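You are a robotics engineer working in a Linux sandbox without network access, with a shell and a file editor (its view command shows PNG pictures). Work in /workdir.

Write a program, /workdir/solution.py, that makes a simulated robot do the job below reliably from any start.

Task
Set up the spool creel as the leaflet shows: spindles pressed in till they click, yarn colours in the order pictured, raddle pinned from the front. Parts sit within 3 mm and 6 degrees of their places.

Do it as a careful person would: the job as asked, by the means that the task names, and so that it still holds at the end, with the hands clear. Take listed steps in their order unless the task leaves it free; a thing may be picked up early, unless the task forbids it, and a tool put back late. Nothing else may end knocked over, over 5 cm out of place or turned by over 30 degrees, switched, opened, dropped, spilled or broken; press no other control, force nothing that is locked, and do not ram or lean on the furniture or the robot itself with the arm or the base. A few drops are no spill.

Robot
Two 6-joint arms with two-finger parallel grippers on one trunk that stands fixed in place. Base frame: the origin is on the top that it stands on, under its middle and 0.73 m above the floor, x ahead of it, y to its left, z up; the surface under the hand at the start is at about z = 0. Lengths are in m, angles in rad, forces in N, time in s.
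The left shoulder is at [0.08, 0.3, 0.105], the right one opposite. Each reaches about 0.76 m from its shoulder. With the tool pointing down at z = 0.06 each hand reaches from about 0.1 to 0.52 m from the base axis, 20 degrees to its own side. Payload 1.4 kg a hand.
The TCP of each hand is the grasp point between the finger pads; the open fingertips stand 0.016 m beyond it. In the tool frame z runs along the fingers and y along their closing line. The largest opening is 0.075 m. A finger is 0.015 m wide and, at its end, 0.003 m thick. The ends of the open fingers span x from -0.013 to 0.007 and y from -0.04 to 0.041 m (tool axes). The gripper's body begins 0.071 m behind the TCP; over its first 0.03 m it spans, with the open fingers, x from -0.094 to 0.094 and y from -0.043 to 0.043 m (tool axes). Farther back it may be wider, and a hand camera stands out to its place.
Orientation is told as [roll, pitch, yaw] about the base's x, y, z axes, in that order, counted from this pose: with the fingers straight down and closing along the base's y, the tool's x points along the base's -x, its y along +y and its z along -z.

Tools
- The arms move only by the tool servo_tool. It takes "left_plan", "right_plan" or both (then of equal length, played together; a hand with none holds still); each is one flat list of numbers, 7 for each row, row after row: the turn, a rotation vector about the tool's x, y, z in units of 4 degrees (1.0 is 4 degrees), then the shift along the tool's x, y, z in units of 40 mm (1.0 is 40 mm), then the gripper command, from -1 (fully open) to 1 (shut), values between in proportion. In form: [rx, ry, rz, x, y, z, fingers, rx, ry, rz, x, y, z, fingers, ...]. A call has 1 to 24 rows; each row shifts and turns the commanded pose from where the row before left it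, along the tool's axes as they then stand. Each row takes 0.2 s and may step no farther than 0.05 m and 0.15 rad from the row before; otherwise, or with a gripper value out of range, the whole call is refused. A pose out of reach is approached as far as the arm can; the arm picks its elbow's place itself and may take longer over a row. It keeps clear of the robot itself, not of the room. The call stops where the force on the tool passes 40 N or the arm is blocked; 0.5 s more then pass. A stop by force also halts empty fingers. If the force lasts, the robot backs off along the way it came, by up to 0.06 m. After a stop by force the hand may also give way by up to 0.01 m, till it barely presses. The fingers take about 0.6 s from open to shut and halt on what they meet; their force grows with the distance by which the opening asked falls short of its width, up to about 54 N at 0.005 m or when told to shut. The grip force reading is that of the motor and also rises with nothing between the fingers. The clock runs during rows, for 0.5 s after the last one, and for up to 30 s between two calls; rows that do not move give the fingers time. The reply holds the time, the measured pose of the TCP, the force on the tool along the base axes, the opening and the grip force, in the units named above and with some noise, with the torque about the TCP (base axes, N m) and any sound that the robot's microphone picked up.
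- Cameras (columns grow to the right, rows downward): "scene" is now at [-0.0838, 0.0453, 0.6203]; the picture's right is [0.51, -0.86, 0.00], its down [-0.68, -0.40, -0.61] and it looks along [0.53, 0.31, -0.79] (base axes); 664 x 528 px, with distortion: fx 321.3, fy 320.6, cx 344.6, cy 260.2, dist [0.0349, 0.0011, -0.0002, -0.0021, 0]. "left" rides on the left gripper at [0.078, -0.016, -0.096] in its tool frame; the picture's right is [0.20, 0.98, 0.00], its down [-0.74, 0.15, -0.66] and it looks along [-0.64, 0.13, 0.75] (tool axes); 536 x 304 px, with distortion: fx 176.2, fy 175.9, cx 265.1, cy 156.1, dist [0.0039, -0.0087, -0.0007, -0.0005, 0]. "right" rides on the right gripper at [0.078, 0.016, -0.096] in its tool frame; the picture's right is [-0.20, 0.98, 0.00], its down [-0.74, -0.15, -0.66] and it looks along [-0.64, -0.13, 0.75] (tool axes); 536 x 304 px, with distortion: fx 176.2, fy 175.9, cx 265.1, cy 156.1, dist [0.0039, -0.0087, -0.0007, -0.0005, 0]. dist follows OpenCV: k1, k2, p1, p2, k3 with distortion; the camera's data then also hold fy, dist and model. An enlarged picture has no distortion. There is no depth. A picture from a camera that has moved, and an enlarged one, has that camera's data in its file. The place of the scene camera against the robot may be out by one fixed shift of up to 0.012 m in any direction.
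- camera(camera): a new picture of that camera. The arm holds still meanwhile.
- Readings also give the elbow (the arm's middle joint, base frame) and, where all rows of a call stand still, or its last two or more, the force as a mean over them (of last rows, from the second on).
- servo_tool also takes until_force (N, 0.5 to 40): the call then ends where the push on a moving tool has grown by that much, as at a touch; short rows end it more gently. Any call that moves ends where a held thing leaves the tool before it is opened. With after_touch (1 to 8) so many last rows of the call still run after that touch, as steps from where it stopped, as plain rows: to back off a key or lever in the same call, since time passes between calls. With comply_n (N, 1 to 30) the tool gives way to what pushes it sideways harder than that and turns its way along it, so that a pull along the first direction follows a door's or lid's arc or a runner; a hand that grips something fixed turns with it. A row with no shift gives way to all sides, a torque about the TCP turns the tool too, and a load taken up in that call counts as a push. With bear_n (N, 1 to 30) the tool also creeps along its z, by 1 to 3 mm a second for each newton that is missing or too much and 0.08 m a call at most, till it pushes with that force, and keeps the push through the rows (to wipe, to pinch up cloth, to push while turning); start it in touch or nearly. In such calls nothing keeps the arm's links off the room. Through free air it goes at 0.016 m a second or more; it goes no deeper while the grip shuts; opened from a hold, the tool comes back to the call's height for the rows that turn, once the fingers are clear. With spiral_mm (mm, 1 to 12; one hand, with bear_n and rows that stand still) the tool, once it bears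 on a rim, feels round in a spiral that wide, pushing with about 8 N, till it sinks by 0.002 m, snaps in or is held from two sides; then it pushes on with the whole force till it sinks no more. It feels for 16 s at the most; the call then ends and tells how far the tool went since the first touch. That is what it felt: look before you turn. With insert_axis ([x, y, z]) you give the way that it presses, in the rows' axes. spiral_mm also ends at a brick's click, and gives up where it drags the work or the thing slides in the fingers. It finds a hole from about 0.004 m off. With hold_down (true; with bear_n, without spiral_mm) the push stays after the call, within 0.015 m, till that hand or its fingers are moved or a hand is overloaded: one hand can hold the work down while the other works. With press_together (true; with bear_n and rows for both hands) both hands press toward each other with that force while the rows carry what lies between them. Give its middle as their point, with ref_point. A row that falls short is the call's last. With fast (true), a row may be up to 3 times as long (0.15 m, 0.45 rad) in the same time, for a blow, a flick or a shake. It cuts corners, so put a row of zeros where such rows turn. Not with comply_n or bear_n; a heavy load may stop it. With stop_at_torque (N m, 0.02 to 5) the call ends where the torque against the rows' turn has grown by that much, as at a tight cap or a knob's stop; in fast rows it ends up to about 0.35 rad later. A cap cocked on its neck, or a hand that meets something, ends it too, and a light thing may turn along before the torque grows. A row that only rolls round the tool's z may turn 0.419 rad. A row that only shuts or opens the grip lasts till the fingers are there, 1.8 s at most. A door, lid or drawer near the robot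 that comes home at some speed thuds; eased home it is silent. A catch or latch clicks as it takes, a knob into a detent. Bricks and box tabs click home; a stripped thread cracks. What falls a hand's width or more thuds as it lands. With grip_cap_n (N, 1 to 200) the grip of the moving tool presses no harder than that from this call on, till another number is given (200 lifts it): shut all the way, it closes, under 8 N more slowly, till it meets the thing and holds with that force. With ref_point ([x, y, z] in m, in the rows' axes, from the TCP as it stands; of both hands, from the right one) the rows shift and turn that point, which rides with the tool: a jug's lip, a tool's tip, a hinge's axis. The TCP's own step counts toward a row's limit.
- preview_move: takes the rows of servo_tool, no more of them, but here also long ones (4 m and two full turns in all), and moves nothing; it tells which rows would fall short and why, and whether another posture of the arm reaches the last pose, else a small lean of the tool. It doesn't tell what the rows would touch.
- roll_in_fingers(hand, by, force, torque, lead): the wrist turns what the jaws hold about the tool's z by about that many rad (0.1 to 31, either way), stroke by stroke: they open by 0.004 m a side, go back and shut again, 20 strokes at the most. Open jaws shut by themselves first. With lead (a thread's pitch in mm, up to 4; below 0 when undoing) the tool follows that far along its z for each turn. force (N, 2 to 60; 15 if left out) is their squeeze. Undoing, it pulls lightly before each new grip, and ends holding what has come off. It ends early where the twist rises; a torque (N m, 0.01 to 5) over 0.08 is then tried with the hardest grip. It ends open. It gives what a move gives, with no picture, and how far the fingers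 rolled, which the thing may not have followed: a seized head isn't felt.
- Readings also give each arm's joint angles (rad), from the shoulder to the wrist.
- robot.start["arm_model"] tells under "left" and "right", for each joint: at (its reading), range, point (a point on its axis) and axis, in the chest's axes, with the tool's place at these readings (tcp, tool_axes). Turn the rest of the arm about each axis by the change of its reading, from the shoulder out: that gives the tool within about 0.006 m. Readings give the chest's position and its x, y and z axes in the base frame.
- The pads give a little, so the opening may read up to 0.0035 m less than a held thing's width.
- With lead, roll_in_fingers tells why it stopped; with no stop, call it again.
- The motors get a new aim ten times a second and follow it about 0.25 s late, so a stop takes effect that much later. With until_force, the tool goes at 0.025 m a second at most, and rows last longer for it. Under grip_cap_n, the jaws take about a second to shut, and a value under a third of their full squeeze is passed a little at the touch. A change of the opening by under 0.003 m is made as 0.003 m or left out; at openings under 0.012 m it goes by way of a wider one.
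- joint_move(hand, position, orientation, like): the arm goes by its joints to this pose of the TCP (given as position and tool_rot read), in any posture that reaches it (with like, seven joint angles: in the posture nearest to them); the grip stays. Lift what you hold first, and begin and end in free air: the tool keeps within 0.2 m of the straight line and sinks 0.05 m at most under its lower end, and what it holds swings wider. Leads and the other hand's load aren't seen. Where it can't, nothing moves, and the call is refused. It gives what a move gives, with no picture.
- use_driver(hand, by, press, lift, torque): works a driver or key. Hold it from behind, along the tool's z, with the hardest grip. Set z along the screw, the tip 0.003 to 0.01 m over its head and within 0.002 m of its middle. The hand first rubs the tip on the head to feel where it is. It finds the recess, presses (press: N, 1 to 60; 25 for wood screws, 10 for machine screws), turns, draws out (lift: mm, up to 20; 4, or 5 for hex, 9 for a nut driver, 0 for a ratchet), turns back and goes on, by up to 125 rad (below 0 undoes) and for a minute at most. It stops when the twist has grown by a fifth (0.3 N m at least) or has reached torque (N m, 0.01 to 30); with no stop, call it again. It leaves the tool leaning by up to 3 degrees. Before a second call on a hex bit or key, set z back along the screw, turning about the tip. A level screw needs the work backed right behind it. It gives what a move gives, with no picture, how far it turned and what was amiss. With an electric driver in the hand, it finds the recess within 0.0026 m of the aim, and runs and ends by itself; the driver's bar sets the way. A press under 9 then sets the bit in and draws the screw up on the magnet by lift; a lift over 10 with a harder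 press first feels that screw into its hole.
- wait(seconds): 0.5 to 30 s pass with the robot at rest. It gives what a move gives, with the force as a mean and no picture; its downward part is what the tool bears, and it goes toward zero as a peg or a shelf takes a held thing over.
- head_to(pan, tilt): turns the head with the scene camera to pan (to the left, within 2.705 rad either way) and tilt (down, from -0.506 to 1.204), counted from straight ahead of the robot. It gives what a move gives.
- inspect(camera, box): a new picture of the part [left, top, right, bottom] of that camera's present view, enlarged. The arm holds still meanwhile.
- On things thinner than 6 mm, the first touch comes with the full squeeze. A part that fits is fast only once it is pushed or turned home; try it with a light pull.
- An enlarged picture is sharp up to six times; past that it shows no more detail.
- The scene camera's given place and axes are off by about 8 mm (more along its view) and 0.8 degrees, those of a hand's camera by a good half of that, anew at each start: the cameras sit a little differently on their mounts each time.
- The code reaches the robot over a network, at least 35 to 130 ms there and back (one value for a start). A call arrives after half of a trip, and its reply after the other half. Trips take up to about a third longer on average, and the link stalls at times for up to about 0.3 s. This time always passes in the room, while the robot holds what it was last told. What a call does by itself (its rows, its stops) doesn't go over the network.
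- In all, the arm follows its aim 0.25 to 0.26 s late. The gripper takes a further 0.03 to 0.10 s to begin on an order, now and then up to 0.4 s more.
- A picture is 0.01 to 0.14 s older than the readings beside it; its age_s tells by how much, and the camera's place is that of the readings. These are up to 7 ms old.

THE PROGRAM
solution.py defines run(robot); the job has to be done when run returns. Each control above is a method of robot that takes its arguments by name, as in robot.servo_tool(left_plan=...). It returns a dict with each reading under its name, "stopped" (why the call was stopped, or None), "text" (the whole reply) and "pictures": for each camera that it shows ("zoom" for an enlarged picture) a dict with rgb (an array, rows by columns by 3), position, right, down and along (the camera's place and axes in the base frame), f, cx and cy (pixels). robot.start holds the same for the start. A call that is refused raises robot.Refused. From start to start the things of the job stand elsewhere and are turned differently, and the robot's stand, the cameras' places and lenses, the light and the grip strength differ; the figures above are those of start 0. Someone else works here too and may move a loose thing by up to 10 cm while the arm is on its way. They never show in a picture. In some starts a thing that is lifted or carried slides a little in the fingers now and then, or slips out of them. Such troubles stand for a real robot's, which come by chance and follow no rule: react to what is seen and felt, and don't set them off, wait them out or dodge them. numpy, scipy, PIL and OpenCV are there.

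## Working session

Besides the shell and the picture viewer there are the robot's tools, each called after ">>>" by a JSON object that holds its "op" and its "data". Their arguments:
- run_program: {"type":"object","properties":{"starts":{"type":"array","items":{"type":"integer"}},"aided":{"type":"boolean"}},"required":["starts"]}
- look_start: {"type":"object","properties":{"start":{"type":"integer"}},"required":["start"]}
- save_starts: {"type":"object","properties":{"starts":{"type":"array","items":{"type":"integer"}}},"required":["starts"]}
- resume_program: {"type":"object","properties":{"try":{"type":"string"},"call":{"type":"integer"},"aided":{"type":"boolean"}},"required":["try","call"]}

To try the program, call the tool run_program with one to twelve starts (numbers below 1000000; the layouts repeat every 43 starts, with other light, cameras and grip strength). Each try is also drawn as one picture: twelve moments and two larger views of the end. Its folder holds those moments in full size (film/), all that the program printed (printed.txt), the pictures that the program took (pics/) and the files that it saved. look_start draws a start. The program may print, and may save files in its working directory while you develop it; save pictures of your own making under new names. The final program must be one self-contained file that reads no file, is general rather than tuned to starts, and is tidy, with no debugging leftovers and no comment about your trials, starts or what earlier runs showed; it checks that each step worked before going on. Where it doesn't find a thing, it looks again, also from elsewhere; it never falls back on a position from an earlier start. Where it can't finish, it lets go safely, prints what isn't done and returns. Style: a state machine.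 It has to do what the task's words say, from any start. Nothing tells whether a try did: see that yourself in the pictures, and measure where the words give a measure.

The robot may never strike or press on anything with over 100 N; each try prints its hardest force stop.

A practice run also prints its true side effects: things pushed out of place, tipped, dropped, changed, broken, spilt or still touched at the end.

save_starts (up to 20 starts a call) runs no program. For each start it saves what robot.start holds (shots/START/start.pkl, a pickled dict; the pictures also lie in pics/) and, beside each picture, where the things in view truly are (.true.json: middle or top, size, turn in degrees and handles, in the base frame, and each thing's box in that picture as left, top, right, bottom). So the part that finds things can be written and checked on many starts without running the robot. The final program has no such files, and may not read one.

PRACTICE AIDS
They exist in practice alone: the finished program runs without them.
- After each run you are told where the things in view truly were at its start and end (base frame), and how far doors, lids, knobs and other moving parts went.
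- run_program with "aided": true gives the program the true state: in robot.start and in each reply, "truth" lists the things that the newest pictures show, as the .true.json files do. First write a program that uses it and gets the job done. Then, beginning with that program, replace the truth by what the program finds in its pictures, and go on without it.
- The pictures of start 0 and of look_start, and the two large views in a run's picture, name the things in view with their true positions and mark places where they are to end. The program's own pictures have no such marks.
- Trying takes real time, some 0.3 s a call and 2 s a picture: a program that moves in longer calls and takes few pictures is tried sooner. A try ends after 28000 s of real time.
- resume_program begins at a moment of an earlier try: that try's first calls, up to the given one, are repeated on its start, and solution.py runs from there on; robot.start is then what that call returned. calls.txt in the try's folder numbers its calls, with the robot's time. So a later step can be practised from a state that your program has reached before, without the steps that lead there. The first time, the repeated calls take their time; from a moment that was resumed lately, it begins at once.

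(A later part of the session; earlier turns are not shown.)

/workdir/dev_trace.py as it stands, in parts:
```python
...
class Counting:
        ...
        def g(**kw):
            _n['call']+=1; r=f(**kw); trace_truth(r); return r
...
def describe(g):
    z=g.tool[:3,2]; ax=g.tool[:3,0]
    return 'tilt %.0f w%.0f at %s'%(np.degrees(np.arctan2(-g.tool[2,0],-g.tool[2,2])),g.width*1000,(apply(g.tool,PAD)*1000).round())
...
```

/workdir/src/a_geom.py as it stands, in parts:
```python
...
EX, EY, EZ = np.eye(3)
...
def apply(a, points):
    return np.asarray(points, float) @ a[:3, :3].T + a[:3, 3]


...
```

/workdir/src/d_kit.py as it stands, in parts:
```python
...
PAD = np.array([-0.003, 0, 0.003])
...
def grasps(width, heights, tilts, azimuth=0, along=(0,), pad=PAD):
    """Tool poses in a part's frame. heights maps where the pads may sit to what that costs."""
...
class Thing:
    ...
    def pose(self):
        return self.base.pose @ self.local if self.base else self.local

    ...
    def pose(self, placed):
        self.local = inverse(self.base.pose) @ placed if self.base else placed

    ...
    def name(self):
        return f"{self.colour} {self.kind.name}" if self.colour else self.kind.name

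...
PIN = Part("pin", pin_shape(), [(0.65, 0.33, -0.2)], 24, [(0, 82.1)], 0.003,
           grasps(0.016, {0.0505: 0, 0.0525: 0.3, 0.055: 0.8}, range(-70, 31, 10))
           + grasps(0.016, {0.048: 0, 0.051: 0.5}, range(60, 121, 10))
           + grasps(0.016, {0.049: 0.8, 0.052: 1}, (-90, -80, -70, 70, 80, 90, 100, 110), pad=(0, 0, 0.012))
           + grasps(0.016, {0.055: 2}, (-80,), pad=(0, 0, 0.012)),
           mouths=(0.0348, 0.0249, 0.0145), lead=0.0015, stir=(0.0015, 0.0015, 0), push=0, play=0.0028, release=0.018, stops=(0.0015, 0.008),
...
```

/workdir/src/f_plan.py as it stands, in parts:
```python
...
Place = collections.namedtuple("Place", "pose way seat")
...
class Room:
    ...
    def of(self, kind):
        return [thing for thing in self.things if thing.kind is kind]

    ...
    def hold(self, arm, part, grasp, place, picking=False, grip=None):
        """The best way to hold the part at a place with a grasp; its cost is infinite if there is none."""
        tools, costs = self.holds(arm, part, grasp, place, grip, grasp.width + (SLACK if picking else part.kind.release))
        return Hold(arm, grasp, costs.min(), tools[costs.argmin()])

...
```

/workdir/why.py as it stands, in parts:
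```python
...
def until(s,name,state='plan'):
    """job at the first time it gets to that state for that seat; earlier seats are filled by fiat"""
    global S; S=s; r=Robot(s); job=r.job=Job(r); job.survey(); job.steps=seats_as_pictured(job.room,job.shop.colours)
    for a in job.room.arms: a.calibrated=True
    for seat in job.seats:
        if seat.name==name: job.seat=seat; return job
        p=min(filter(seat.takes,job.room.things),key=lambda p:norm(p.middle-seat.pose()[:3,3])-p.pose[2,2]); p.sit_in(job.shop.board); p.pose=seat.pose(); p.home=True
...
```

>>> {"op": "run_program", "data": {"starts": [46,49,56,78,86,126,52,54,21,27], "aided": true}}

```text
start 46: the program ran to its end; ended at 1229 s after 812 calls; force stops 0; side effects: none; picture: runs/047_start46/film.png
truly, at the start (base frame, m): blue warp spool middle [0.335, 0.488, 0.034], turned -62.0 degrees; orange warp spool middle [0.156, 0.341, 0.034], turned -83.0 degrees; cream warp spool middle [0.44, 0.521, 0.034], turned -104.0 degrees; green warp spool middle [0.125, 0.466, 0.034], turned -84.0 degrees; yellow warp spool middle [0.317, 0.401, 0.034], turned 5.0 degrees; red warp spool middle [0.443, 0.378, 0.034], turned -83.0 degrees; forked post middle [0.159, 0.114, 0.043], turned 69.0 degrees; forked post middle [0.298, -0.115, 0.043], turned -99.0 degrees; raddle middle [0.458, 0.16, 0.027], turned -90.0 degrees; locking pin middle [0.246, -0.193, 0.028], turned -90.0 degrees; locking pin middle [0.246, -0.247, 0.028], turned -90.0 degrees; spool spindle middle [0.363, -0.07, 0.057], turned -90.0 degrees; spool spindle middle [0.363, -0.14, 0.057], turned -90.0 degrees; spool spindle middle [0.363, -0.21, 0.057], turned -90.0 degrees; spool spindle middle [0.433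, -0.07, 0.057], turned -90.0 degrees; spool spindle middle [0.433, -0.14, 0.057], turned -90.0 degrees
truly, at the end (base frame, m): blue warp spool middle [0.335, 0.488, 0.034], turned -62.0 degrees; orange warp spool middle [0.156, 0.341, 0.034], turned -83.0 degrees; cream warp spool middle [0.44, 0.521, 0.034], turned -104.0 degrees; green warp spool middle [0.125, 0.466, 0.034], turned -84.0 degrees; yellow warp spool middle [0.317, 0.401, 0.034], turned 5.0 degrees; red warp spool middle [0.443, 0.378, 0.034], turned -83.0 degrees; forked post middle [0.238, 0.291, 0.051], turned 91.0 degrees; forked post middle [0.246, 0.021, 0.051], turned -89.0 degrees; raddle middle [0.242, 0.156, 0.085], turned -88.0 degrees; locking pin middle [0.231, 0.291, 0.081], turned -91.0 degrees; locking pin middle [0.246, -0.247, 0.028], turned -90.0 degrees; spool spindle middle [0.363, -0.07, 0.057], turned -90.0 degrees; spool spindle middle [0.363, -0.14, 0.057], turned -90.0 degrees; spool spindle middle [0.363, -0.21, 0.057], turned -90.0 degrees; spool spindle middle [0.433, -0.07, 0.057], turned -90.0 degrees; spool spindle middle [0.433, -0.14, 0.057], turned -90.0 degrees
Setback in 'insert': the pin doesn't go in
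Not done: left pin, right pin

start 49: the program ran to its end; ended at 883 s after 669 calls; force stops 0; side effects: none; picture: runs/047_start49/film.png
truly, at the start (base frame, m): blue warp spool middle [0.284, 0.538, 0.034], turned -69.0 degrees; orange warp spool middle [0.191, 0.442, 0.034], turned -104.0 degrees; cream warp spool middle [0.4, 0.521, 0.034], turned -70.0 degrees; green warp spool middle [0.129, 0.6, 0.034], turned -86.0 degrees; yellow warp spool middle [0.295, 0.453, 0.034], turned 155.0 degrees; red warp spool middle [0.391, 0.435, 0.034], turned -105.0 degrees; forked post middle [0.136, 0.137, 0.043], turned -94.0 degrees; forked post middle [0.046, 0.11, 0.043], turned 20.0 degrees; raddle middle [0.382, 0.207, 0.025], turned -92.0 degrees; locking pin middle [0.196, -0.143, 0.028], turned -90.0 degrees; locking pin middle [0.196, -0.197, 0.028], turned -90.0 degrees; spool spindle middle [0.313, -0.02, 0.057], turned -90.0 degrees; spool spindle middle [0.313, -0.09, 0.057], turned -90.0 degrees; spool spindle middle [0.313, -0.16, 0.057], turned -90.0 degrees; spool spindle middle [0.383, -0.02, 0.057], turned -90.0 degrees; spool spindle middle [0.383, -0.09, 0.057], turned -90.0 degrees
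truly, at the end (base frame, m): blue warp spool middle [0.284, 0.538, 0.034], turned -69.0 degrees; orange warp spool middle [0.191, 0.442, 0.034], turned -104.0 degrees; cream warp spool middle [0.4, 0.521, 0.034], turned -70.0 degrees; green warp spool middle [0.129, 0.6, 0.034], turned -86.0 degrees; yellow warp spool middle [0.295, 0.453, 0.034], turned 155.0 degrees; red warp spool middle [0.391, 0.435, 0.034], turned -105.0 degrees; forked post middle [0.206, 0.344, 0.051], turned 91.0 degrees; forked post middle [0.208, 0.074, 0.051], turned 91.0 degrees; raddle middle [0.207, 0.209, 0.085], turned -89.0 degrees; locking pin middle [0.201, 0.074, 0.081], turned -89.0 degrees; locking pin middle [0.196, -0.197, 0.028], turned -90.0 degrees; spool spindle middle [0.313, -0.02, 0.057], turned -90.0 degrees; spool spindle middle [0.313, -0.09, 0.057], turned -90.0 degrees; spool spindle middle [0.313, -0.16, 0.057], turned -90.0 degrees; spool spindle middle [0.383, -0.09, 0.057], turned -90.0 degrees; spool spindle middle [0.383, -0.16, 0.057], turned -90.0 degrees
Setback in 'plan': no grasp gets a part to the left pin
Setback in 'plan': no grasp gets a part to the left pin
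Setback in 'plan': no grasp gets a part to the left pin
Setback in 'plan': no grasp gets a part to the left pin
stopped for practice

start 56: the program ran to its end; ended at 553 s after 408 calls; force stops 0; side effects: none; picture: runs/047_start56/film.png
truly, at the start (base frame, m): blue warp spool middle [0.33, 0.278, 0.034], turned -102.0 degrees; orange warp spool middle [0.115, 0.159, 0.034], turned -90.0 degrees; cream warp spool middle [0.503, 0.288, 0.034], turned -123.0 degrees; green warp spool middle [0.204, 0.386, 0.034], turned 161.0 degrees; yellow warp spool middle [0.186, 0.192, 0.034], turned -99.0 degrees; red warp spool middle [0.361, 0.18, 0.034], turned -102.0 degrees; forked post middle [0.131, -0.208, 0.043], turned 168.0 degrees; forked post middle [0.118, -0.056, 0.043], turned -23.0 degrees; raddle middle [0.497, -0.027, 0.025], turned -87.0 degrees; locking pin middle [0.246, -0.393, 0.028], turned -90.0 degrees; locking pin middle [0.246, -0.447, 0.028], turned -90.0 degrees; spool spindle middle [0.363, -0.27, 0.057], turned -90.0 degrees; spool spindle middle [0.363, -0.34, 0.057], turned -90.0 degrees; spool spindle middle [0.363, -0.41, 0.057], turned -90.0 degrees; spool spindle middle [0.433, -0.27, 0.057], turned -90.0 degrees; spool spindle middle [0.433, -0.34, 0.057], turned -90.0 degrees
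truly, at the end (base frame, m): blue warp spool middle [0.33, 0.278, 0.034], turned -102.0 degrees; orange warp spool middle [0.115, 0.159, 0.034], turned -90.0 degrees; cream warp spool middle [0.503, 0.288, 0.034], turned -123.0 degrees; green warp spool middle [0.204, 0.386, 0.034], turned 161.0 degrees; yellow warp spool middle [0.186, 0.192, 0.034], turned -99.0 degrees; red warp spool middle [0.361, 0.18, 0.034], turned -102.0 degrees; forked post middle [0.246, -0.175, 0.051], turned -90.0 degrees; forked post middle [0.246, 0.095, 0.051], turned 90.0 degrees; raddle middle [0.246, -0.039, 0.085], turned -90.0 degrees; locking pin middle [0.246, -0.393, 0.028], turned -90.0 degrees; locking pin middle [0.239, 0.095, 0.081], turned -88.0 degrees; spool spindle middle [0.363, -0.27, 0.057], turned -90.0 degrees; spool spindle middle [0.363, -0.34, 0.057], turned -90.0 degrees; spool spindle middle [0.363, -0.41, 0.057], turned -90.0 degrees; spool spindle middle [0.433, -0.27, 0.057], turned -90.0 degrees; spool spindle middle [0.433, -0.34, 0.057], turned -90.0 degrees
Setback in 'plan': no grasp gets a part to the right pin
Setback in 'plan': no grasp gets a part to the right pin
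Setback in 'reach': there is no room for the fingers at the pin
Setback in 'plan': no grasp gets a part to the right pin
stopped for practice

start 78: the program ran to its end; ended at 647 s after 472 calls; force stops 0; side effects: none; picture: runs/047_start78/film.png
truly, at the start (base frame, m): blue warp spool middle [0.324, 0.394, 0.034], turned -89.0 degrees; orange warp spool middle [0.155, 0.217, 0.034], turned -112.0 degrees; cream warp spool middle [0.424, 0.405, 0.034], turned -79.0 degrees; green warp spool middle [0.143, 0.427, 0.034], turned -80.0 degrees; yellow warp spool middle [0.271, 0.299, 0.034], turned 144.0 degrees; red warp spool middle [0.447, 0.295, 0.034], turned -70.0 degrees; forked post middle [0.535, -0.214, 0.043], turned 70.0 degrees; forked post middle [0.184, -0.201, 0.043], turned 30.0 degrees; raddle middle [0.458, 0.06, 0.027], turned -90.0 degrees; locking pin middle [0.246, -0.293, 0.028], turned -90.0 degrees; locking pin middle [0.246, -0.347, 0.028], turned -90.0 degrees; spool spindle middle [0.363, -0.17, 0.057], turned -90.0 degrees; spool spindle middle [0.363, -0.24, 0.057], turned -90.0 degrees; spool spindle middle [0.363, -0.31, 0.057], turned -90.0 degrees; spool spindle middle [0.433, -0.17, 0.057], turned -90.0 degrees; spool spindle middle [0.433, -0.24, 0.057], turned -90.0 degrees
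truly, at the end (base frame, m): blue warp spool middle [0.324, 0.394, 0.034], turned -89.0 degrees; orange warp spool middle [0.155, 0.217, 0.034], turned -112.0 degrees; cream warp spool middle [0.424, 0.405, 0.034], turned -79.0 degrees; green warp spool middle [0.143, 0.427, 0.034], turned -80.0 degrees; yellow warp spool middle [0.271, 0.299, 0.034], turned 144.0 degrees; red warp spool middle [0.447, 0.295, 0.034], turned -70.0 degrees; forked post middle [0.246, -0.075, 0.051], turned 90.0 degrees; forked post middle [0.246, 0.195, 0.051], turned 90.0 degrees; raddle middle [0.246, 0.059, 0.085], turned -90.0 degrees; locking pin middle [0.246, -0.293, 0.028], turned -90.0 degrees; locking pin middle [0.239, 0.194, 0.081], turned -90.0 degrees; spool spindle middle [0.363, -0.17, 0.057], turned -90.0 degrees; spool spindle middle [0.363, -0.24, 0.057], turned -90.0 degrees; spool spindle middle [0.363, -0.31, 0.057], turned -90.0 degrees; spool spindle middle [0.433, -0.17, 0.057], turned -90.0 degrees; spool spindle middle [0.433, -0.24, 0.057], turned -90.0 degrees
Setback in 'plan': no grasp gets a part to the right pin
Setback in 'plan': no grasp gets a part to the right pin
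Setback in 'plan': no grasp gets a part to the right pin
Setback in 'plan': no grasp gets a part to the right pin
stopped for practice

start 86: the program ran to its end; ended at 47 s after 54 calls; force stops 0; side effects: none; picture: runs/047_start86/film.png
truly, at the start (base frame, m): blue warp spool middle [0.327, 0.695, 0.034], turned -92.0 degrees; orange warp spool middle [0.136, 0.556, 0.034], turned -98.0 degrees; cream warp spool middle [0.49, 0.687, 0.034], turned -93.0 degrees; green warp spool middle [0.102, 0.663, 0.034], turned 119.0 degrees; yellow warp spool middle [0.268, 0.574, 0.034], turned -91.0 degrees; red warp spool middle [0.506, 0.609, 0.034], turned 124.0 degrees; forked post middle [0.45, -0.089, 0.043], turned 79.0 degrees; forked post middle [0.247, -0.087, 0.043], turned 136.0 degrees; raddle middle [0.458, 0.36, 0.027], turned -90.0 degrees; locking pin middle [0.246, 0.007, 0.028], turned -90.0 degrees; locking pin middle [0.246, -0.047, 0.028], turned -90.0 degrees; spool spindle middle [0.363, 0.13, 0.057], turned -90.0 degrees; spool spindle middle [0.363, 0.06, 0.057], turned -90.0 degrees; spool spindle middle [0.363, -0.01, 0.057], turned -90.0 degrees; spool spindle middle [0.433, 0.13, 0.057], turned -90.0 degrees; spool spindle middle [0.433, 0.06, 0.057], turned -90.0 degrees
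truly, at the end (base frame, m): blue warp spool middle [0.327, 0.695, 0.034], turned -92.0 degrees; cream warp spool middle [0.49, 0.687, 0.034], turned -93.0 degrees; yellow warp spool middle [0.268, 0.574, 0.034], turned -91.0 degrees; red warp spool middle [0.506, 0.609, 0.034], turned 124.0 degrees; forked post middle [0.45, -0.089, 0.043], turned 79.0 degrees; forked post middle [0.247, -0.087, 0.043], turned 136.0 degrees; raddle middle [0.458, 0.36, 0.027], turned -90.0 degrees; locking pin middle [0.246, 0.007, 0.028], turned -90.0 degrees; locking pin middle [0.246, -0.047, 0.028], turned -90.0 degrees; spool spindle middle [0.363, 0.13, 0.057], turned -90.0 degrees; spool spindle middle [0.363, 0.06, 0.057], turned -90.0 degrees; spool spindle middle [0.363, -0.01, 0.057], turned -90.0 degrees; spool spindle middle [0.433, 0.13, 0.057], turned -90.0 degrees; spool spindle middle [0.433, 0.06, 0.057], turned -90.0 degrees; spool spindle middle [0.433, -0.01, 0.057], turned -90.0 degrees
Not done: all of it

start 126: the program ran to its end; ended at 586 s after 471 calls; force stops 2, the hardest at 47 N; side effects: none; picture: runs/047_start126/film.png
truly, at the start (base frame, m): blue warp spool middle [0.275, 0.714, 0.034], turned -56.0 degrees; orange warp spool middle [0.105, 0.528, 0.034], turned -106.0 degrees; cream warp spool middle [0.342, 0.785, 0.034], turned -82.0 degrees; green warp spool middle [0.109, 0.778, 0.034], turned -118.0 degrees; yellow warp spool middle [0.287, 0.64, 0.034], turned -175.0 degrees; red warp spool middle [0.355, 0.669, 0.034], turned -73.0 degrees; forked post middle [0.137, -0.074, 0.043], turned 155.0 degrees; forked post middle [0.484, 0.067, 0.043], turned 179.0 degrees; raddle middle [0.408,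 0.41, 0.027], turned -90.0 degrees; locking pin middle [0.196, 0.057, 0.028], turned -90.0 degrees; locking pin middle [0.196, 0.003, 0.028], turned -90.0 degrees; spool spindle middle [0.313, 0.18, 0.057], turned -90.0 degrees; spool spindle middle [0.313, 0.11, 0.057], turned -90.0 degrees; spool spindle middle [0.313, 0.04, 0.057], turned -90.0 degrees; spool spindle middle [0.383, 0.18, 0.057], turned -90.0 degrees; spool spindle middle [0.383, 0.11, 0.057], turned -90.0 degrees
truly, at the end (base frame, m): blue warp spool middle [0.275, 0.714, 0.034], turned -56.0 degrees; orange warp spool middle [0.105, 0.528, 0.034], turned -106.0 degrees; cream warp spool middle [0.342, 0.785, 0.034], turned -82.0 degrees; yellow warp spool middle [0.287, 0.64, 0.034], turned -175.0 degrees; red warp spool middle [0.355, 0.669, 0.034], turned -73.0 degrees; forked post middle [0.244, 0.278, 0.051], turned -90.0 degrees; forked post middle [0.244, 0.547, 0.051], turned -90.0 degrees; raddle middle [0.244, 0.412, 0.085], turned -90.0 degrees; locking pin middle [0.341, -0.466, 0.008], turned -96.0 degrees; locking pin middle [0.231, 0.547, 0.081], turned -91.0 degrees; spool spindle middle [0.313, 0.18, 0.057], turned -90.0 degrees; spool spindle middle [0.313, 0.11, 0.057], turned -90.0 degrees; spool spindle middle [0.313, 0.04, 0.057], turned -90.0 degrees; spool spindle middle [0.383, 0.18, 0.057], turned -90.0 degrees; spool spindle middle [0.383, 0.11, 0.057], turned -90.0 degrees; spool spindle middle [0.383, 0.04, 0.057], turned -90.0 degrees
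Setback in 'set_down': the pin is not where it was
Setback in 'grasp': the pin doesn't come free
Setback in 'grasp': the pin is not where it was
Setback in 'grasp': the pin is not where it was
stopped for practice

start 52: the program ran to its end; ended at 514 s after 376 calls; force stops 0; side effects: none; picture: runs/047_start52/film.png
truly, at the start (base frame, m): blue warp spool middle [0.322, 0.078, 0.034], turned -79.0 degrees; orange warp spool middle [0.103, -0.07, 0.034], turned -110.0 degrees; cream warp spool middle [0.48, 0.005, 0.034], turned -64.0 degrees; green warp spool middle [0.159, 0.05, 0.034], turned -88.0 degrees; yellow warp spool middle [0.329, -0.022, 0.034], turned -85.0 degrees; red warp spool middle [0.396, -0.01, 0.034], turned -91.0 degrees; forked post middle [0.152, -0.169, 0.043], turned -20.0 degrees; forked post middle [0.148, -0.426, 0.043], turned 131.0 degrees; raddle middle [0.431, -0.24, 0.025], turned -94.0 degrees; locking pin middle [0.246, -0.593, 0.028], turned -90.0 degrees; locking pin middle [0.246, -0.647, 0.028], turned -90.0 degrees; spool spindle middle [0.363, -0.47, 0.057], turned -90.0 degrees; spool spindle middle [0.363, -0.54, 0.057], turned -90.0 degrees; spool spindle middle [0.363, -0.61, 0.057], turned -90.0 degrees; spool spindle middle [0.433, -0.47, 0.057], turned -90.0 degrees; spool spindle middle [0.433, -0.54, 0.057], turned -90.0 degrees
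truly, at the end (base frame, m): blue warp spool middle [0.322, 0.078, 0.034], turned -79.0 degrees; orange warp spool middle [0.103, -0.07, 0.034], turned -110.0 degrees; cream warp spool middle [0.48, 0.005, 0.034], turned -64.0 degrees; green warp spool middle [0.159, 0.05, 0.034], turned -88.0 degrees; yellow warp spool middle [0.329, -0.022, 0.034], turned -85.0 degrees; red warp spool middle [0.396, -0.01, 0.034], turned -91.0 degrees; forked post middle [0.247, -0.105, 0.051], turned 90.0 degrees; forked post middle [0.246, -0.375, 0.051], turned 90.0 degrees; raddle middle [0.246, -0.24, 0.085], turned 90.0 degrees; locking pin middle [0.246, -0.593, 0.028], turned -90.0 degrees; locking pin middle [0.24, -0.105, 0.081], turned -91.0 degrees; spool spindle middle [0.363, -0.47, 0.057], turned -90.0 degrees; spool spindle middle [0.363, -0.54, 0.057], turned -90.0 degrees; spool spindle middle [0.363, -0.61, 0.057], turned -90.0 degrees; spool spindle middle [0.433, -0.47, 0.057], turned -90.0 degrees; spool spindle middle [0.433, -0.54, 0.057], turned -90.0 degrees
Not done: left pin, right pin

start 54: the program ran to its end; ended at 522 s after 386 calls; force stops 0; side effects: none; picture: runs/047_start54/film.png
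truly, at the start (base frame, m): blue warp spool middle [0.314, 0.586, 0.034], turned 11.0 degrees; orange warp spool middle [0.167, 0.49, 0.034], turned 159.0 degrees; cream warp spool middle [0.426, 0.59, 0.034], turned 76.0 degrees; green warp spool middle [0.173, 0.653, 0.034], turned -80.0 degrees; yellow warp spool middle [0.283, 0.509, 0.034], turned -58.0 degrees; red warp spool middle [0.471, 0.478, 0.034], turned -108.0 degrees; forked post middle [0.302, -0.028, 0.043], turned -131.0 degrees; forked post middle [0.139, 0.198, 0.043], turned -174.0 degrees; raddle middle [0.458, 0.26, 0.027], turned -90.0 degrees; locking pin middle [0.246, -0.093, 0.028], turned -90.0 degrees; locking pin middle [0.246, -0.147, 0.028], turned -90.0 degrees; spool spindle middle [0.363, 0.03, 0.057], turned -90.0 degrees; spool spindle middle [0.363, -0.04, 0.057], turned -90.0 degrees; spool spindle middle [0.363, -0.11, 0.057], turned -90.0 degrees; spool spindle middle [0.433, 0.03, 0.057], turned -90.0 degrees; spool spindle middle [0.433, -0.04, 0.057], turned -90.0 degrees
truly, at the end (base frame, m): blue warp spool middle [0.314, 0.586, 0.034], turned 11.0 degrees; orange warp spool middle [0.167, 0.49, 0.034], turned 159.0 degrees; cream warp spool middle [0.426, 0.59, 0.034], turned 76.0 degrees; green warp spool middle [0.173, 0.653, 0.034], turned -80.0 degrees; yellow warp spool middle [0.283, 0.509, 0.034], turned -58.0 degrees; red warp spool middle [0.471, 0.478, 0.034], turned -108.0 degrees; forked post middle [0.246, 0.125, 0.051], turned -90.0 degrees; forked post middle [0.246, 0.395, 0.051], turned 90.0 degrees; raddle middle [0.247, 0.259, 0.085], turned -90.0 degrees; locking pin middle [0.239, 0.394, 0.081], turned -90.0 degrees; locking pin middle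 [0.24, 0.124, 0.081], turned -89.0 degrees; spool spindle middle [0.363, 0.03, 0.057], turned -90.0 degrees; spool spindle middle [0.363, -0.04, 0.057], turned -90.0 degrees; spool spindle middle [0.363, -0.11, 0.057], turned -90.0 degrees; spool spindle middle [0.433, 0.03, 0.057], turned -90.0 degrees; spool spindle middle [0.433, -0.04, 0.057], turned -90.0 degrees
The creel is set up.

start 21: the program ran to its end; ended at 549 s after 404 calls; force stops 0; side effects: none; picture: runs/047_start21/film.png
truly, at the start (base frame, m): blue warp spool middle [0.294, 0.64, 0.034], turned -73.0 degrees; orange warp spool middle [0.074, 0.456, 0.034], turned -9.0 degrees; cream warp spool middle [0.47, 0.63, 0.034], turned -64.0 degrees; green warp spool middle [0.07, 0.682, 0.034], turned 33.0 degrees; yellow warp spool middle [0.244, 0.555, 0.034], turned 45.0 degrees; red warp spool middle [0.408, 0.529, 0.034], turned -118.0 degrees; forked post middle [0.42, -0.12, 0.043], turned -147.0 degrees; forked post middle [0.462, 0.072, 0.043], turned 135.0 degrees; raddle middle [0.408, 0.31, 0.027], turned -90.0 degrees; locking pin middle [0.196, -0.043, 0.028], turned -90.0 degrees; locking pin middle [0.196, -0.097, 0.028], turned -90.0 degrees; spool spindle middle [0.313, 0.08, 0.057], turned -90.0 degrees; spool spindle middle [0.313, 0.01, 0.057], turned -90.0 degrees; spool spindle middle [0.313, -0.06, 0.057], turned -90.0 degrees; spool spindle middle [0.383, 0.08, 0.057], turned -90.0 degrees; spool spindle middle [0.383, 0.01, 0.057], turned -90.0 degrees
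truly, at the end (base frame, m): blue warp spool middle [0.294, 0.64, 0.034], turned -73.0 degrees; cream warp spool middle [0.47, 0.63, 0.034], turned -64.0 degrees; yellow warp spool middle [0.244, 0.555, 0.034], turned 45.0 degrees; red warp spool middle [0.408, 0.529, 0.034], turned -118.0 degrees; forked post middle [0.196, 0.175, 0.051], turned -91.0 degrees; forked post middle [0.196, 0.445, 0.051], turned -90.0 degrees; raddle middle [0.196, 0.31, 0.085], turned -90.0 degrees; locking pin middle [0.196, -0.043, 0.028], turned -90.0 degrees; locking pin middle [0.188, 0.445, 0.081], turned -91.0 degrees; spool spindle middle [0.313, 0.08, 0.057], turned -90.0 degrees; spool spindle middle [0.313, 0.01, 0.057], turned -90.0 degrees; spool spindle middle [0.313, -0.06, 0.057], turned -90.0 degrees; spool spindle middle [0.383, 0.08, 0.057], turned -90.0 degrees; spool spindle middle [0.383, 0.01, 0.057], turned -90.0 degrees; spool spindle middle [0.383, -0.06, 0.057], turned -90.0 degrees; purple warp spool middle [0.183, 0.63, 0.034], turned -90.0 degrees
Not done: left pin, right pin

start 27: the program ran to its end; ended at 772 s after 558 calls; force stops 0; side effects: none; picture: runs/047_start27/film.png
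truly, at the start (base frame, m): blue warp spool middle [0.28, 0.529, 0.034], turned -82.0 degrees; orange warp spool middle [0.123, 0.406, 0.034], turned -121.0 degrees; cream warp spool middle [0.362, 0.553, 0.034], turned -125.0 degrees; green warp spool middle [0.095, 0.581, 0.034], turned -87.0 degrees; yellow warp spool middle [0.239, 0.465, 0.034], turned -95.0 degrees; red warp spool middle [0.337, 0.46, 0.034], turned -104.0 degrees; forked post middle [0.141, 0.09, 0.043], turned 19.0 degrees; forked post middle [0.385, 0.026, 0.043], turned 15.0 degrees; raddle middle [0.408, 0.21, 0.027], turned -90.0 degrees; locking pin middle [0.196, -0.143, 0.028], turned -90.0 degrees; locking pin middle [0.196, -0.197, 0.028], turned -90.0 degrees; spool spindle middle [0.313, -0.02, 0.057], turned -90.0 degrees; spool spindle middle [0.313, -0.09, 0.057], turned -90.0 degrees; spool spindle middle [0.313, -0.16, 0.057], turned -90.0 degrees; spool spindle middle [0.383, -0.02, 0.057], turned -90.0 degrees; spool spindle middle [0.383, -0.09, 0.057], turned -90.0 degrees
truly, at the end (base frame, m): blue warp spool middle [0.28, 0.529, 0.034], turned -82.0 degrees; orange warp spool middle [0.123, 0.406, 0.034], turned -121.0 degrees; cream warp spool middle [0.362, 0.553, 0.034], turned -125.0 degrees; green warp spool middle [0.095, 0.581, 0.034], turned -87.0 degrees; yellow warp spool middle [0.239, 0.465, 0.034], turned -95.0 degrees; red warp spool middle [0.337, 0.46, 0.034], turned -104.0 degrees; forked post middle [0.233, 0.363, 0.051], turned -92.0 degrees; forked post middle [0.224, 0.093, 0.051], turned -92.0 degrees; raddle middle [0.228, 0.228, 0.085], turned -92.0 degrees; locking pin middle [0.217, 0.093, 0.081], turned -92.0 degrees; locking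 pin middle [0.196, -0.197, 0.028], turned -90.0 degrees; spool spindle middle [0.313, -0.02, 0.057], turned -90.0 degrees; spool spindle middle [0.313, -0.09, 0.057], turned -90.0 degrees; spool spindle middle [0.313, -0.16, 0.057], turned -90.0 degrees; spool spindle middle [0.383, -0.02, 0.057], turned -90.0 degrees; spool spindle middle [0.383, -0.09, 0.057], turned -90.0 degrees
Setback in 'insert': the base is not where it was
Setback in 'insert': the base is not where it was
Setback in 'insert': the base is not where it was
Not done: left pin, right pin
```

```bash
cd /workdir && cat rg.sh; for s in 56 78 49 27; do echo "== $s"; grep -E "CHOOSE|SETBACK|FINAL|PUSH|RES pin|Error" runs/047_start$s/out.txt | grep -v "FINAL post\|FINAL raddle\|CHOOSE .* post\|CHOOSE raddle" | cut -c1-150 | head -24; done
```

```text
#!/bin/bash
# rg.sh RUNDIR from to [width] [regex]
awk -v a=$2 -v b=$3 '{n=substr($1,2)+0; if(n>=a&&n<=b)print}' /workdir/runs/$1/out.txt | grep -v sweep | grep -E "${5:-.}" | cut -c1-${4:-200}
== 56
[169 239s] CHOOSE shift pin block right tilt 15 w25 at [ 0.  0. 41.] cost 1.4 via-0,-40:20.0>3.9
[206 283s] CHOOSE left pin right tilt 80 w16 at [-8.  0. 57.] cost 4.7 
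[233 326s] RES pin 0 above -3.9 IN
[239 333s] RES pin 0 above -4.4 IN
[245 340s] RES pin 0 above -6.4 IN
[262 378s] FINAL pin 0.55 [ 0.48 -0.14  1.41] [-0.   -0.75 -0.16]
[262 378s] CHOOSE shift pin block right tilt 15 w25 at [ 0.  0. 41.] cost 1.3 via-0,-40:20.0>3.9
[300 432s] SETBACK plan no grasp gets a part to the right pin
[300 432s] CHOOSE shift pin block right tilt 15 w25 at [ 0.  0. 41.] cost 1.3 via-0,-40:20.0>3.9
[333 469s] SETBACK plan no grasp gets a part to the right pin
[333 469s] CHOOSE shift pin block right tilt 15 w25 at [ 0.  0. 41.] cost 1.3 via-0,-40:20.0>3.9
[367 504s] CHOOSE right pin right tilt -80 w16 at [ 9.  0. 54.] cost 9.6 
[371 514s] SETBACK reach there is no room for the fingers at the pin
[371 514s] CHOOSE shift pin block right tilt 15 w25 at [ 0.  0. 41.] cost 1.3 via-0,-40:20.0>3.7
[408 553s] SETBACK plan no grasp gets a part to the right pin
== 78
[209 269s] CHOOSE shift pin block right tilt -15 w25 at [ 0.  0. 41.] cost 2.2 via70,0:20.0>5.6
[245 336s] CHOOSE left pin right tilt -70 w16 at [ 9.  0. 52.] cost 8.0 
[279 382s] RES pin 0 above -4.3 IN
[292 394s] RES pin 0 above -3.7 IN
[301 404s] RES pin 0 above -2.7 OUT
[311 415s] RES pin 1 above -2.3 OUT
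[320 425s] RES pin 2 above -3.8 IN
[338 462s] FINAL pin 0.60 [ 0.29 -0.64  2.35] [-0.   -0.73  0.54]
[338 462s] CHOOSE shift pin block right tilt -15 w25 at [ 0.  0. 41.] cost 2.2 via70,0:20.0>4.6
[374 520s] SETBACK plan no grasp gets a part to the right pin
[374 520s] CHOOSE shift pin block right tilt -15 w25 at [ 0.  0. 41.] cost 2.3 via70,0:20.0>4.6
[409 565s] SETBACK plan no grasp gets a part to the right pin
[409 565s] CHOOSE shift pin block right tilt -15 w25 at [ 0.  0. 41.] cost 2.3 via70,0:20.0>4.6
[441 606s] SETBACK plan no grasp gets a part to the right pin
[441 606s] CHOOSE shift pin block right tilt -15 w25 at [ 0.  0. 41.] cost 2.3 via70,0:20.0>4.6
[472 647s] SETBACK plan no grasp gets a part to the right pin
== 49
[224 290s] CHOOSE shift base left tilt -0 w10 at [ 0.  0. 20.] cost 0.9 via40,0:20.0>4.8
[275 360s] CHOOSE shift base left tilt -0 w10 at [ 0.  0. 20.] cost 0.9 via40,0:20.0>4.8
[316 414s] CHOOSE shift base left tilt -0 w10 at [ 0.  0. 20.] cost 0.9 via40,0:20.0>4.8
[359 470s] CHOOSE shift pin block left tilt 15 w25 at [ 0.  0. 41.] cost 1.3 via35,20:20.0>4.2
[402 534s] SETBACK plan no grasp gets a part to the left pin
[403 537s] CHOOSE shift pin block left tilt 15 w25 at [ 0.  0. 41.] cost 1.3 via35,20:20.0>4.2
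[447 599s] CHOOSE right pin left tilt 90 w16 at [-9.  0. 52.] cost 5.0 
[479 638s] RES pin 0 above -2.3 OUT
[489 649s] RES pin 1 above -1.1 OUT
[497 658s] RES pin 2 above -6.1 IN
[504 667s] RES pin 0 above -5.1 IN
[510 674s] RES pin 0 above -2.9 OUT
[520 685s] RES pin 1 above -2.7 OUT
[527 694s] RES pin 2 above -9.0 IN
[537 704s] FINAL pin 0.61 [ 0.27 -0.21 12.57] [-0.   -0.67 -1.65]
[537 704s] PUSH right pin left tilt 80 w0 at [-5.  0. 62.] cost 1.4
[552 726s] FINAL pin 0.55 [0.25 0.03 1.09] [-0.   -0.74 -0.46]
[552 726s] CHOOSE shift pin block left tilt 15 w25 at [ 0.  0. 41.] cost 1.3 via35,20:20.0>4.0
[594 781s] SETBACK plan no grasp gets a part to the left pin
[594 781s] CHOOSE shift pin block left tilt 15 w25 at [ 0.  0. 41.] cost 1.5 via40,0:20.0>4.0
[632 832s] SETBACK plan no grasp gets a part to the left pin
[633 834s] CHOOSE shift pin block left tilt 15 w25 at [ 0.  0. 41.] cost 1.3 via35,20:20.0>4.0
[669 883s] SETBACK plan no grasp gets a part to the left pin
== 27
[181 276s] CHOOSE shift base left tilt 15 w10 at [ 0.  0. 20.] cost 1.0 via35,20:20.0>4.9
[220 330s] CHOOSE shift pin block left tilt 15 w25 at [ 0.  0. 41.] cost 1.4 via35,20:20.0>4.2
[261 380s] CHOOSE left pin left tilt -80 w16 at [ 9.  0. 54.] cost 10.5 
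[285 416s] SETBACK insert the base is not where it was
[304 436s] SETBACK insert the base is not where it was
[323 455s] SETBACK insert the base is not where it was
[350 481s] CHOOSE shift pin block left tilt 15 w25 at [ 0.  0. 41.] cost 1.5 via35,20:20.0>3.9
[387 536s] CHOOSE right pin left tilt -70 w16 at [ 9.  0. 52.] cost 6.3 
[418 581s] RES pin 0 above -6.1 IN
[427 591s] RES pin 0 above -4.5 IN
[435 600s] RES pin 0 above -4.6 IN
[444 610s] FINAL pin 0.62 [ 3.57 -1.22  3.38] [-0.   -1.9   0.25]
[444 610s] PUSH right pin left tilt -60 w0 at [ 1.  0. 64.] cost 1.3
[461 632s] FINAL pin 0.66 [3.2  2.44 3.63] [-0.   -2.    2.38]
[461 632s] PUSH right pin left tilt -60 w0 at [ 1.  0. 64.] cost 1.3
[477 655s] FINAL pin 0.62 [2.74 0.38 3.31] [-0.   -1.81  2.16]
[477 655s] PUSH right pin left tilt -60 w0 at [ 1.  0. 64.] cost 1.3
[490 672s] FINAL pin 0.63 [ 4.29 -1.1   3.75] [ 0.   -1.85  1.58]
[490 672s] PUSH right pin left tilt -60 w0 at [ 1.  0. 64.] cost 1.3
[502 689s] FINAL pin 0.66 [3.21 2.18 3.67] [ 0.   -2.14  2.41]
[502 689s] PUSH right pin left tilt -60 w0 at [ 1.  0. 64.] cost 1.3
[515 709s] FINAL pin 0.60 [2.73 0.48 3.25] [-0.   -1.7   2.21]
[515 709s] PUSH right pin left tilt -60 w0 at [ 1.  0. 64.] cost 1.3
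[528 725s] FINAL pin 0.62 [ 4.35 -1.02  3.8 ] [-0.   -1.88  1.84]
```

```bash
cd /workdir && ./rg.sh 047_start56 183 206 170 | grep -v "pic "; echo; ./rg.sh 047_start49 240 275 170 "rows|true raddle"
```

```text
[183 260s] pre-close [ 0.62  0.03 -0.55  7.37  4.43 -8.41] 
[184 262s]    r 3 rows {'grip_cap_n': 200} err [-0.2   0.85 -0.8 ] [-2 -2 -1 -2  0 -7] F [ 4.6 -2.9  0.3] w 25.2 g 57.5  
[206 283s] STATE plan cpu 78 wall 583 mem 251
[206 283s] CHOOSE left pin right tilt 80 w16 at [-8.  0. 57.] cost 4.7 
[206 283s] STATE reach cpu 80 wall 585 mem 251

[240 324s]    true raddle [199. 211.  86.] -90.0 0
[246 330s]    true raddle [199. 211.  86.] -90.0 1
[248 332s]    true raddle [200. 211.  86.] -90.0 1
[256 340s]    true raddle [201. 211.  86.] -90.0 2
[256 341s]    l 2 rows  err [-92.11  38.42 -18.22] [   9    4    3 -394  180  112] F [-5.6 -0.3  1.6] w 9.7 g 60.1  2 (left hand): the arm was blocked now the measured  [
[259 343s]    true raddle [200. 211.  86.] -90.0 0
[268 352s]    true raddle [200. 212.  86.] -90.0 2
[270 355s]    true raddle [196. 210.  85.] -90.0 0
```

```bash
cd /workdir && rm -rf runs/047*/pics; cat > /tmp/w4.py <<'EOF'
import sys
sys.argv=['x']
exec(open('/workdir/why.py').read())
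def d(g): 
    return '%s@%.0f'%(describe(g).split()[1],1000*apply(g.tool,(0,0,.012) if abs(apply(g.tool,PAD)[0])>.002 else PAD)[2])+'s'*int(abs(apply(g.tool,PAD)[0])>.002)
G=PIN.grasps+grasps(0.016,{0.055:3,0.0565:4},(-100,-90),pad=(0,0,.012))
for s in (3,13,6,15,35,5):
    job=until(s,'left pin'); room=job.room; print('==',s)
    pins=room.of(PIN)
    for k,p in enumerate(pins):
        P=p.pose
        if k: room.things.remove(pins[0]) if s!=13 else 0
        for out in (0,.0075,.016):
            p.pose=P@pose(EZ*out); pl=Place(p.pose,P[:3,2]*(.036-out),room.things)
            L=sorted((c+g.cost,a.name[0],d(g)) for a in room.arms for g in G for c in [room.hold(a,p,g,pl,True).cost] if c<np.inf)
            print(' ',(P[:2,3]*1000).round(),out,' '.join('%s%s/%.1f'%(a,g,c) for c,a,g in L[:7]))
            if L and L[0][0]<4: break
        p.pose=P
EOF
python3 /tmp/w4.py
```

```text
== 3
  [ 271. -193.] 0 l90@49s/2.8 l90@52s/2.9 l100@52s/3.1 r-60@55/3.1 l100@51/3.4 l100@49s/3.4 r-50@50/3.5
  [ 271. -247.] 0 l100@49s/4.2 l100@52s/5.7 l110@52s/6.6
  [ 271. -247.] 0.0075 r-70@52/3.0 r-70@50/3.1 r-70@49s/3.1 r-70@52s/3.3 l-70@52s/3.4 r-70@55/3.4 l110@52s/3.7
== 13
  [ 271. -393.] 0 
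  [ 271. -393.] 0.0075 r-70@52/2.6 r-70@52s/2.6 r-70@55/2.8 r-70@49s/3.0 r-70@50/3.1 r-80@52s/4.1 r-80@55s/4.2
  [ 271. -447.] 0 r-50@52/2.7 r-40@52/2.9 r-60@55/2.9 r70@52s/3.0 r70@49s/3.0 r-50@55/3.0 r-50@50/3.1
== 6
  [ 221. -143.] 0 l100@52s/2.9 r90@52s/3.0 l90@48/3.0 l90@49s/3.1 r-60@55/3.1 r90@49s/3.1 r90@51/3.1
  [ 221. -197.] 0 
  [ 221. -197.] 0.0075 r-70@49s/3.1 l-70@49s/3.1 r-70@52s/3.5 l-70@52s/3.5 r-70@50/3.5 l-70@50/3.6 r-80@52s/4.2
== 15
  [ 271. -243.] 0 l100@49s/4.2 r-70@52s/4.8 l-70@52s/4.9 l100@52s/5.7
  [ 271. -243.] 0.0075 r-70@52/2.4 r-70@52s/2.5 l-70@52s/2.7 r-70@55/2.8 r-70@49s/2.8 r-70@50/2.9 l-70@49s/2.9
  [ 271. -297.] 0 l110@52s/6.4
  [ 271. -297.] 0.0075 l110@52s/3.6 l110@49s/4.0 l110@51/4.5 l110@48/5.5
== 35
  [ 271. -293.] 0 
  [ 271. -293.] 0.0075 l-80@52s/3.5 r-80@52s/3.7 l-80@55s/4.0 r-80@55s/4.3 l110@52s/4.5 l-80@49s/4.8 r-80@49s/5.0
  [ 271. -347.] 0 r-70@52s/5.2
  [ 271. -347.] 0.0075 r-70@52s/3.2 r-70@49s/3.3 r-80@52s/4.1 r-80@55s/4.6 r-80@49s/5.4 r-90@56s/9.1
== 5
  [ 171. -143.] 0 r90@49s/2.7 r90@52s/2.8 r90@51/2.8 r90@48/2.8 r100@52s/2.9 r100@51/3.1 r100@49s/3.2
  [ 171. -197.] 0 
  [ 171. -197.] 0.0075 
  [ 171. -197.] 0.016 
```

```bash
cd /workdir && ./rg.sh 047_start27 198 222 190 "pic|true raddle" | tail -8; ./rg.sh 047_start27 280 286 200 "pic"; ./rg.sh 047_start27 440 444 200 "pic|hyp"; cat sh.py
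```

```text
[207 316s]    true raddle [201. 212.  86.] -90.0 1
[209 318s]    true raddle [204. 214.  86.] -90.0 1
[210 319s]    true raddle [227. 230.  86.] -92.0 3
[211 320s]    true raddle [227. 230.  86.] -92.0 4
[212 321s]    true raddle [226. 229.  86.] -92.0 4
[214 323s]    true raddle [228. 229.  85.] -92.0 0
[217 327s]    pic 51 l f152 r13 base 0.96/223 leaflet 0.81/260 rack 0.47/101 rack 0.34/25 rests 0.86/214 | [ 1.1 -0.8  0.4  0.1  0.2  0. ] [ 2.7 -3.7  0.   0.   0.  -2.1]
[220 330s]    pic 52 l f152 r8 raddle 0.87/260 base 0.84/251 | [-0.5  0.5  0.4  0.3 -0.  -0.1] [ 0.4  0.6  2.3 -0.  -1.  -0.2]
[285 416s]    pic 64 l f152 r8 post 0.85/43 pin 0.83/97 base 0.36/180 | [ 0.4 -0.5 -0.1 -0.4 -0.3 -0.1] [ 0.   0.   0.   0.1  0.2 -0.1] [ 0.   0.1 -0.   0.  -0.   0.1]
[285 416s]    pic 65 l f152 r8 base 0.36/174 post 0.85/44 pin 0.83/97 | [ 0.6 -0.5 -0.1 -0.1 -0.3  0.2] [-1.   0.6  0.   0.   0.  -0.8] [ 0.   0.   0.   0.2  0.2 -0.1] [ 0.   0.1 -0.   0.  -0.   0.1]
[285 416s]    pic 66 l f152 r23 base 0.37/168 post 0.86/48 pin 0.83/97 | [ 0.3 -0.1 -0.  -0.  -0.2  0. ] [-3.   0.1  0.   0.   0.  -1.3] [ 0.   0.   0.   0.2  0.1 -0.1] [ 0.   0.1 -0.   0.  -0.   0.1]
[444 610s]    pic 97 l f152 r8 pin 0.78/120 post 0.86/183 base 0.89/260 | [ 0.  -0.6  1.  -0.2  0.2  0.5] [-3.2 -0.2  0.1  0.  -0.2  0.1] [-0.   0.1 -0.   0.2 -0.9  0.2]
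[444 610s]    hyp 0 0.60 1.00 [ 0.14 -0.31  3.22]
[444 610s]    pic 98 l f152 r8 pin 0.78/120 post 0.86/184 base 0.89/260 | [-0.1 -0.6  1.  -0.2  0.2  0.5] [ 1.4 -0.4  0.6  0.  -0.3  0.2] [-0.   0.1 -0.   0.3 -0.9  0.1]
[444 610s]    hyp 0.005 0.61 1.00 [ 0.68 -0.44  3.59]
[444 610s]    pic 99 l f152 r8 pin 0.78/122 post 0.85/183 base 0.89/260 | [-0.2 -0.6  1.  -0.2  0.2  0.4] [ 6.1 -0.6  1.   0.  -0.2  0.3] [-0.1  0.1 -0.   0.3 -0.9  0.1]
[444 610s]    hyp 0.01 0.61 1.00 [ 0.99 -0.55  3.9 ]
[444 610s]    pic 100 l f152 r8 pin 0.38/142 post 0.82/173 base 0.89/260 | [-0.3 -0.2  1.4 -0.2  0.2  0.4] [ 1.3 -2.5 -0.3  0.   0.1  0.1] [-0.   0.1 -0.   0.1 -0.8  0.1]
[444 610s]    pic 101 l f152 r8 pin 0.48/156 post 0.81/178 base 0.89/260 | [-0.2  0.   1.6 -0.3  0.2  0.4] [-2.7 -4.8 -0.9  0.  -0.1  0.3] [-0.1  0.1  0.   0.1 -0.7  0.1]
[444 610s]    hyp 0.02 0.19 0.51 [-2.02 -4.34 22.58]
[444 610s]    pic 102 l f152 r12 pin 0.79/120 post 0.86/183 base 0.89/260 | [-0.  -0.6  1.  -0.2  0.2  0.5] [-4.5 -0.5  2.9  0.  -1.9  0.3] [-0.   0.1 -0.   0.3 -0.9  0.2]
[444 610s]    hyp 0 0.62 1.00 [ 3.48 -1.5   4.51]
import sys,glob,cv2,numpy as np
from tools import sheet
# sh.py RUN cols scale n1 n2 ...   (fit pictures)
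d=sorted(glob.glob(f'/workdir/runs/{sys.argv[1]}*'))[-1] if sys.argv[1]!='-' else sorted(glob.glob('/workdir/runs/*'))[-1]
sheet([cv2.imread(f'{d}/fit{int(k):03d}.jpg')[:,:,::-1] for k in sys.argv[4:]],int(sys.argv[2]),'/workdir/view/a.png',float(sys.argv[3]))
```

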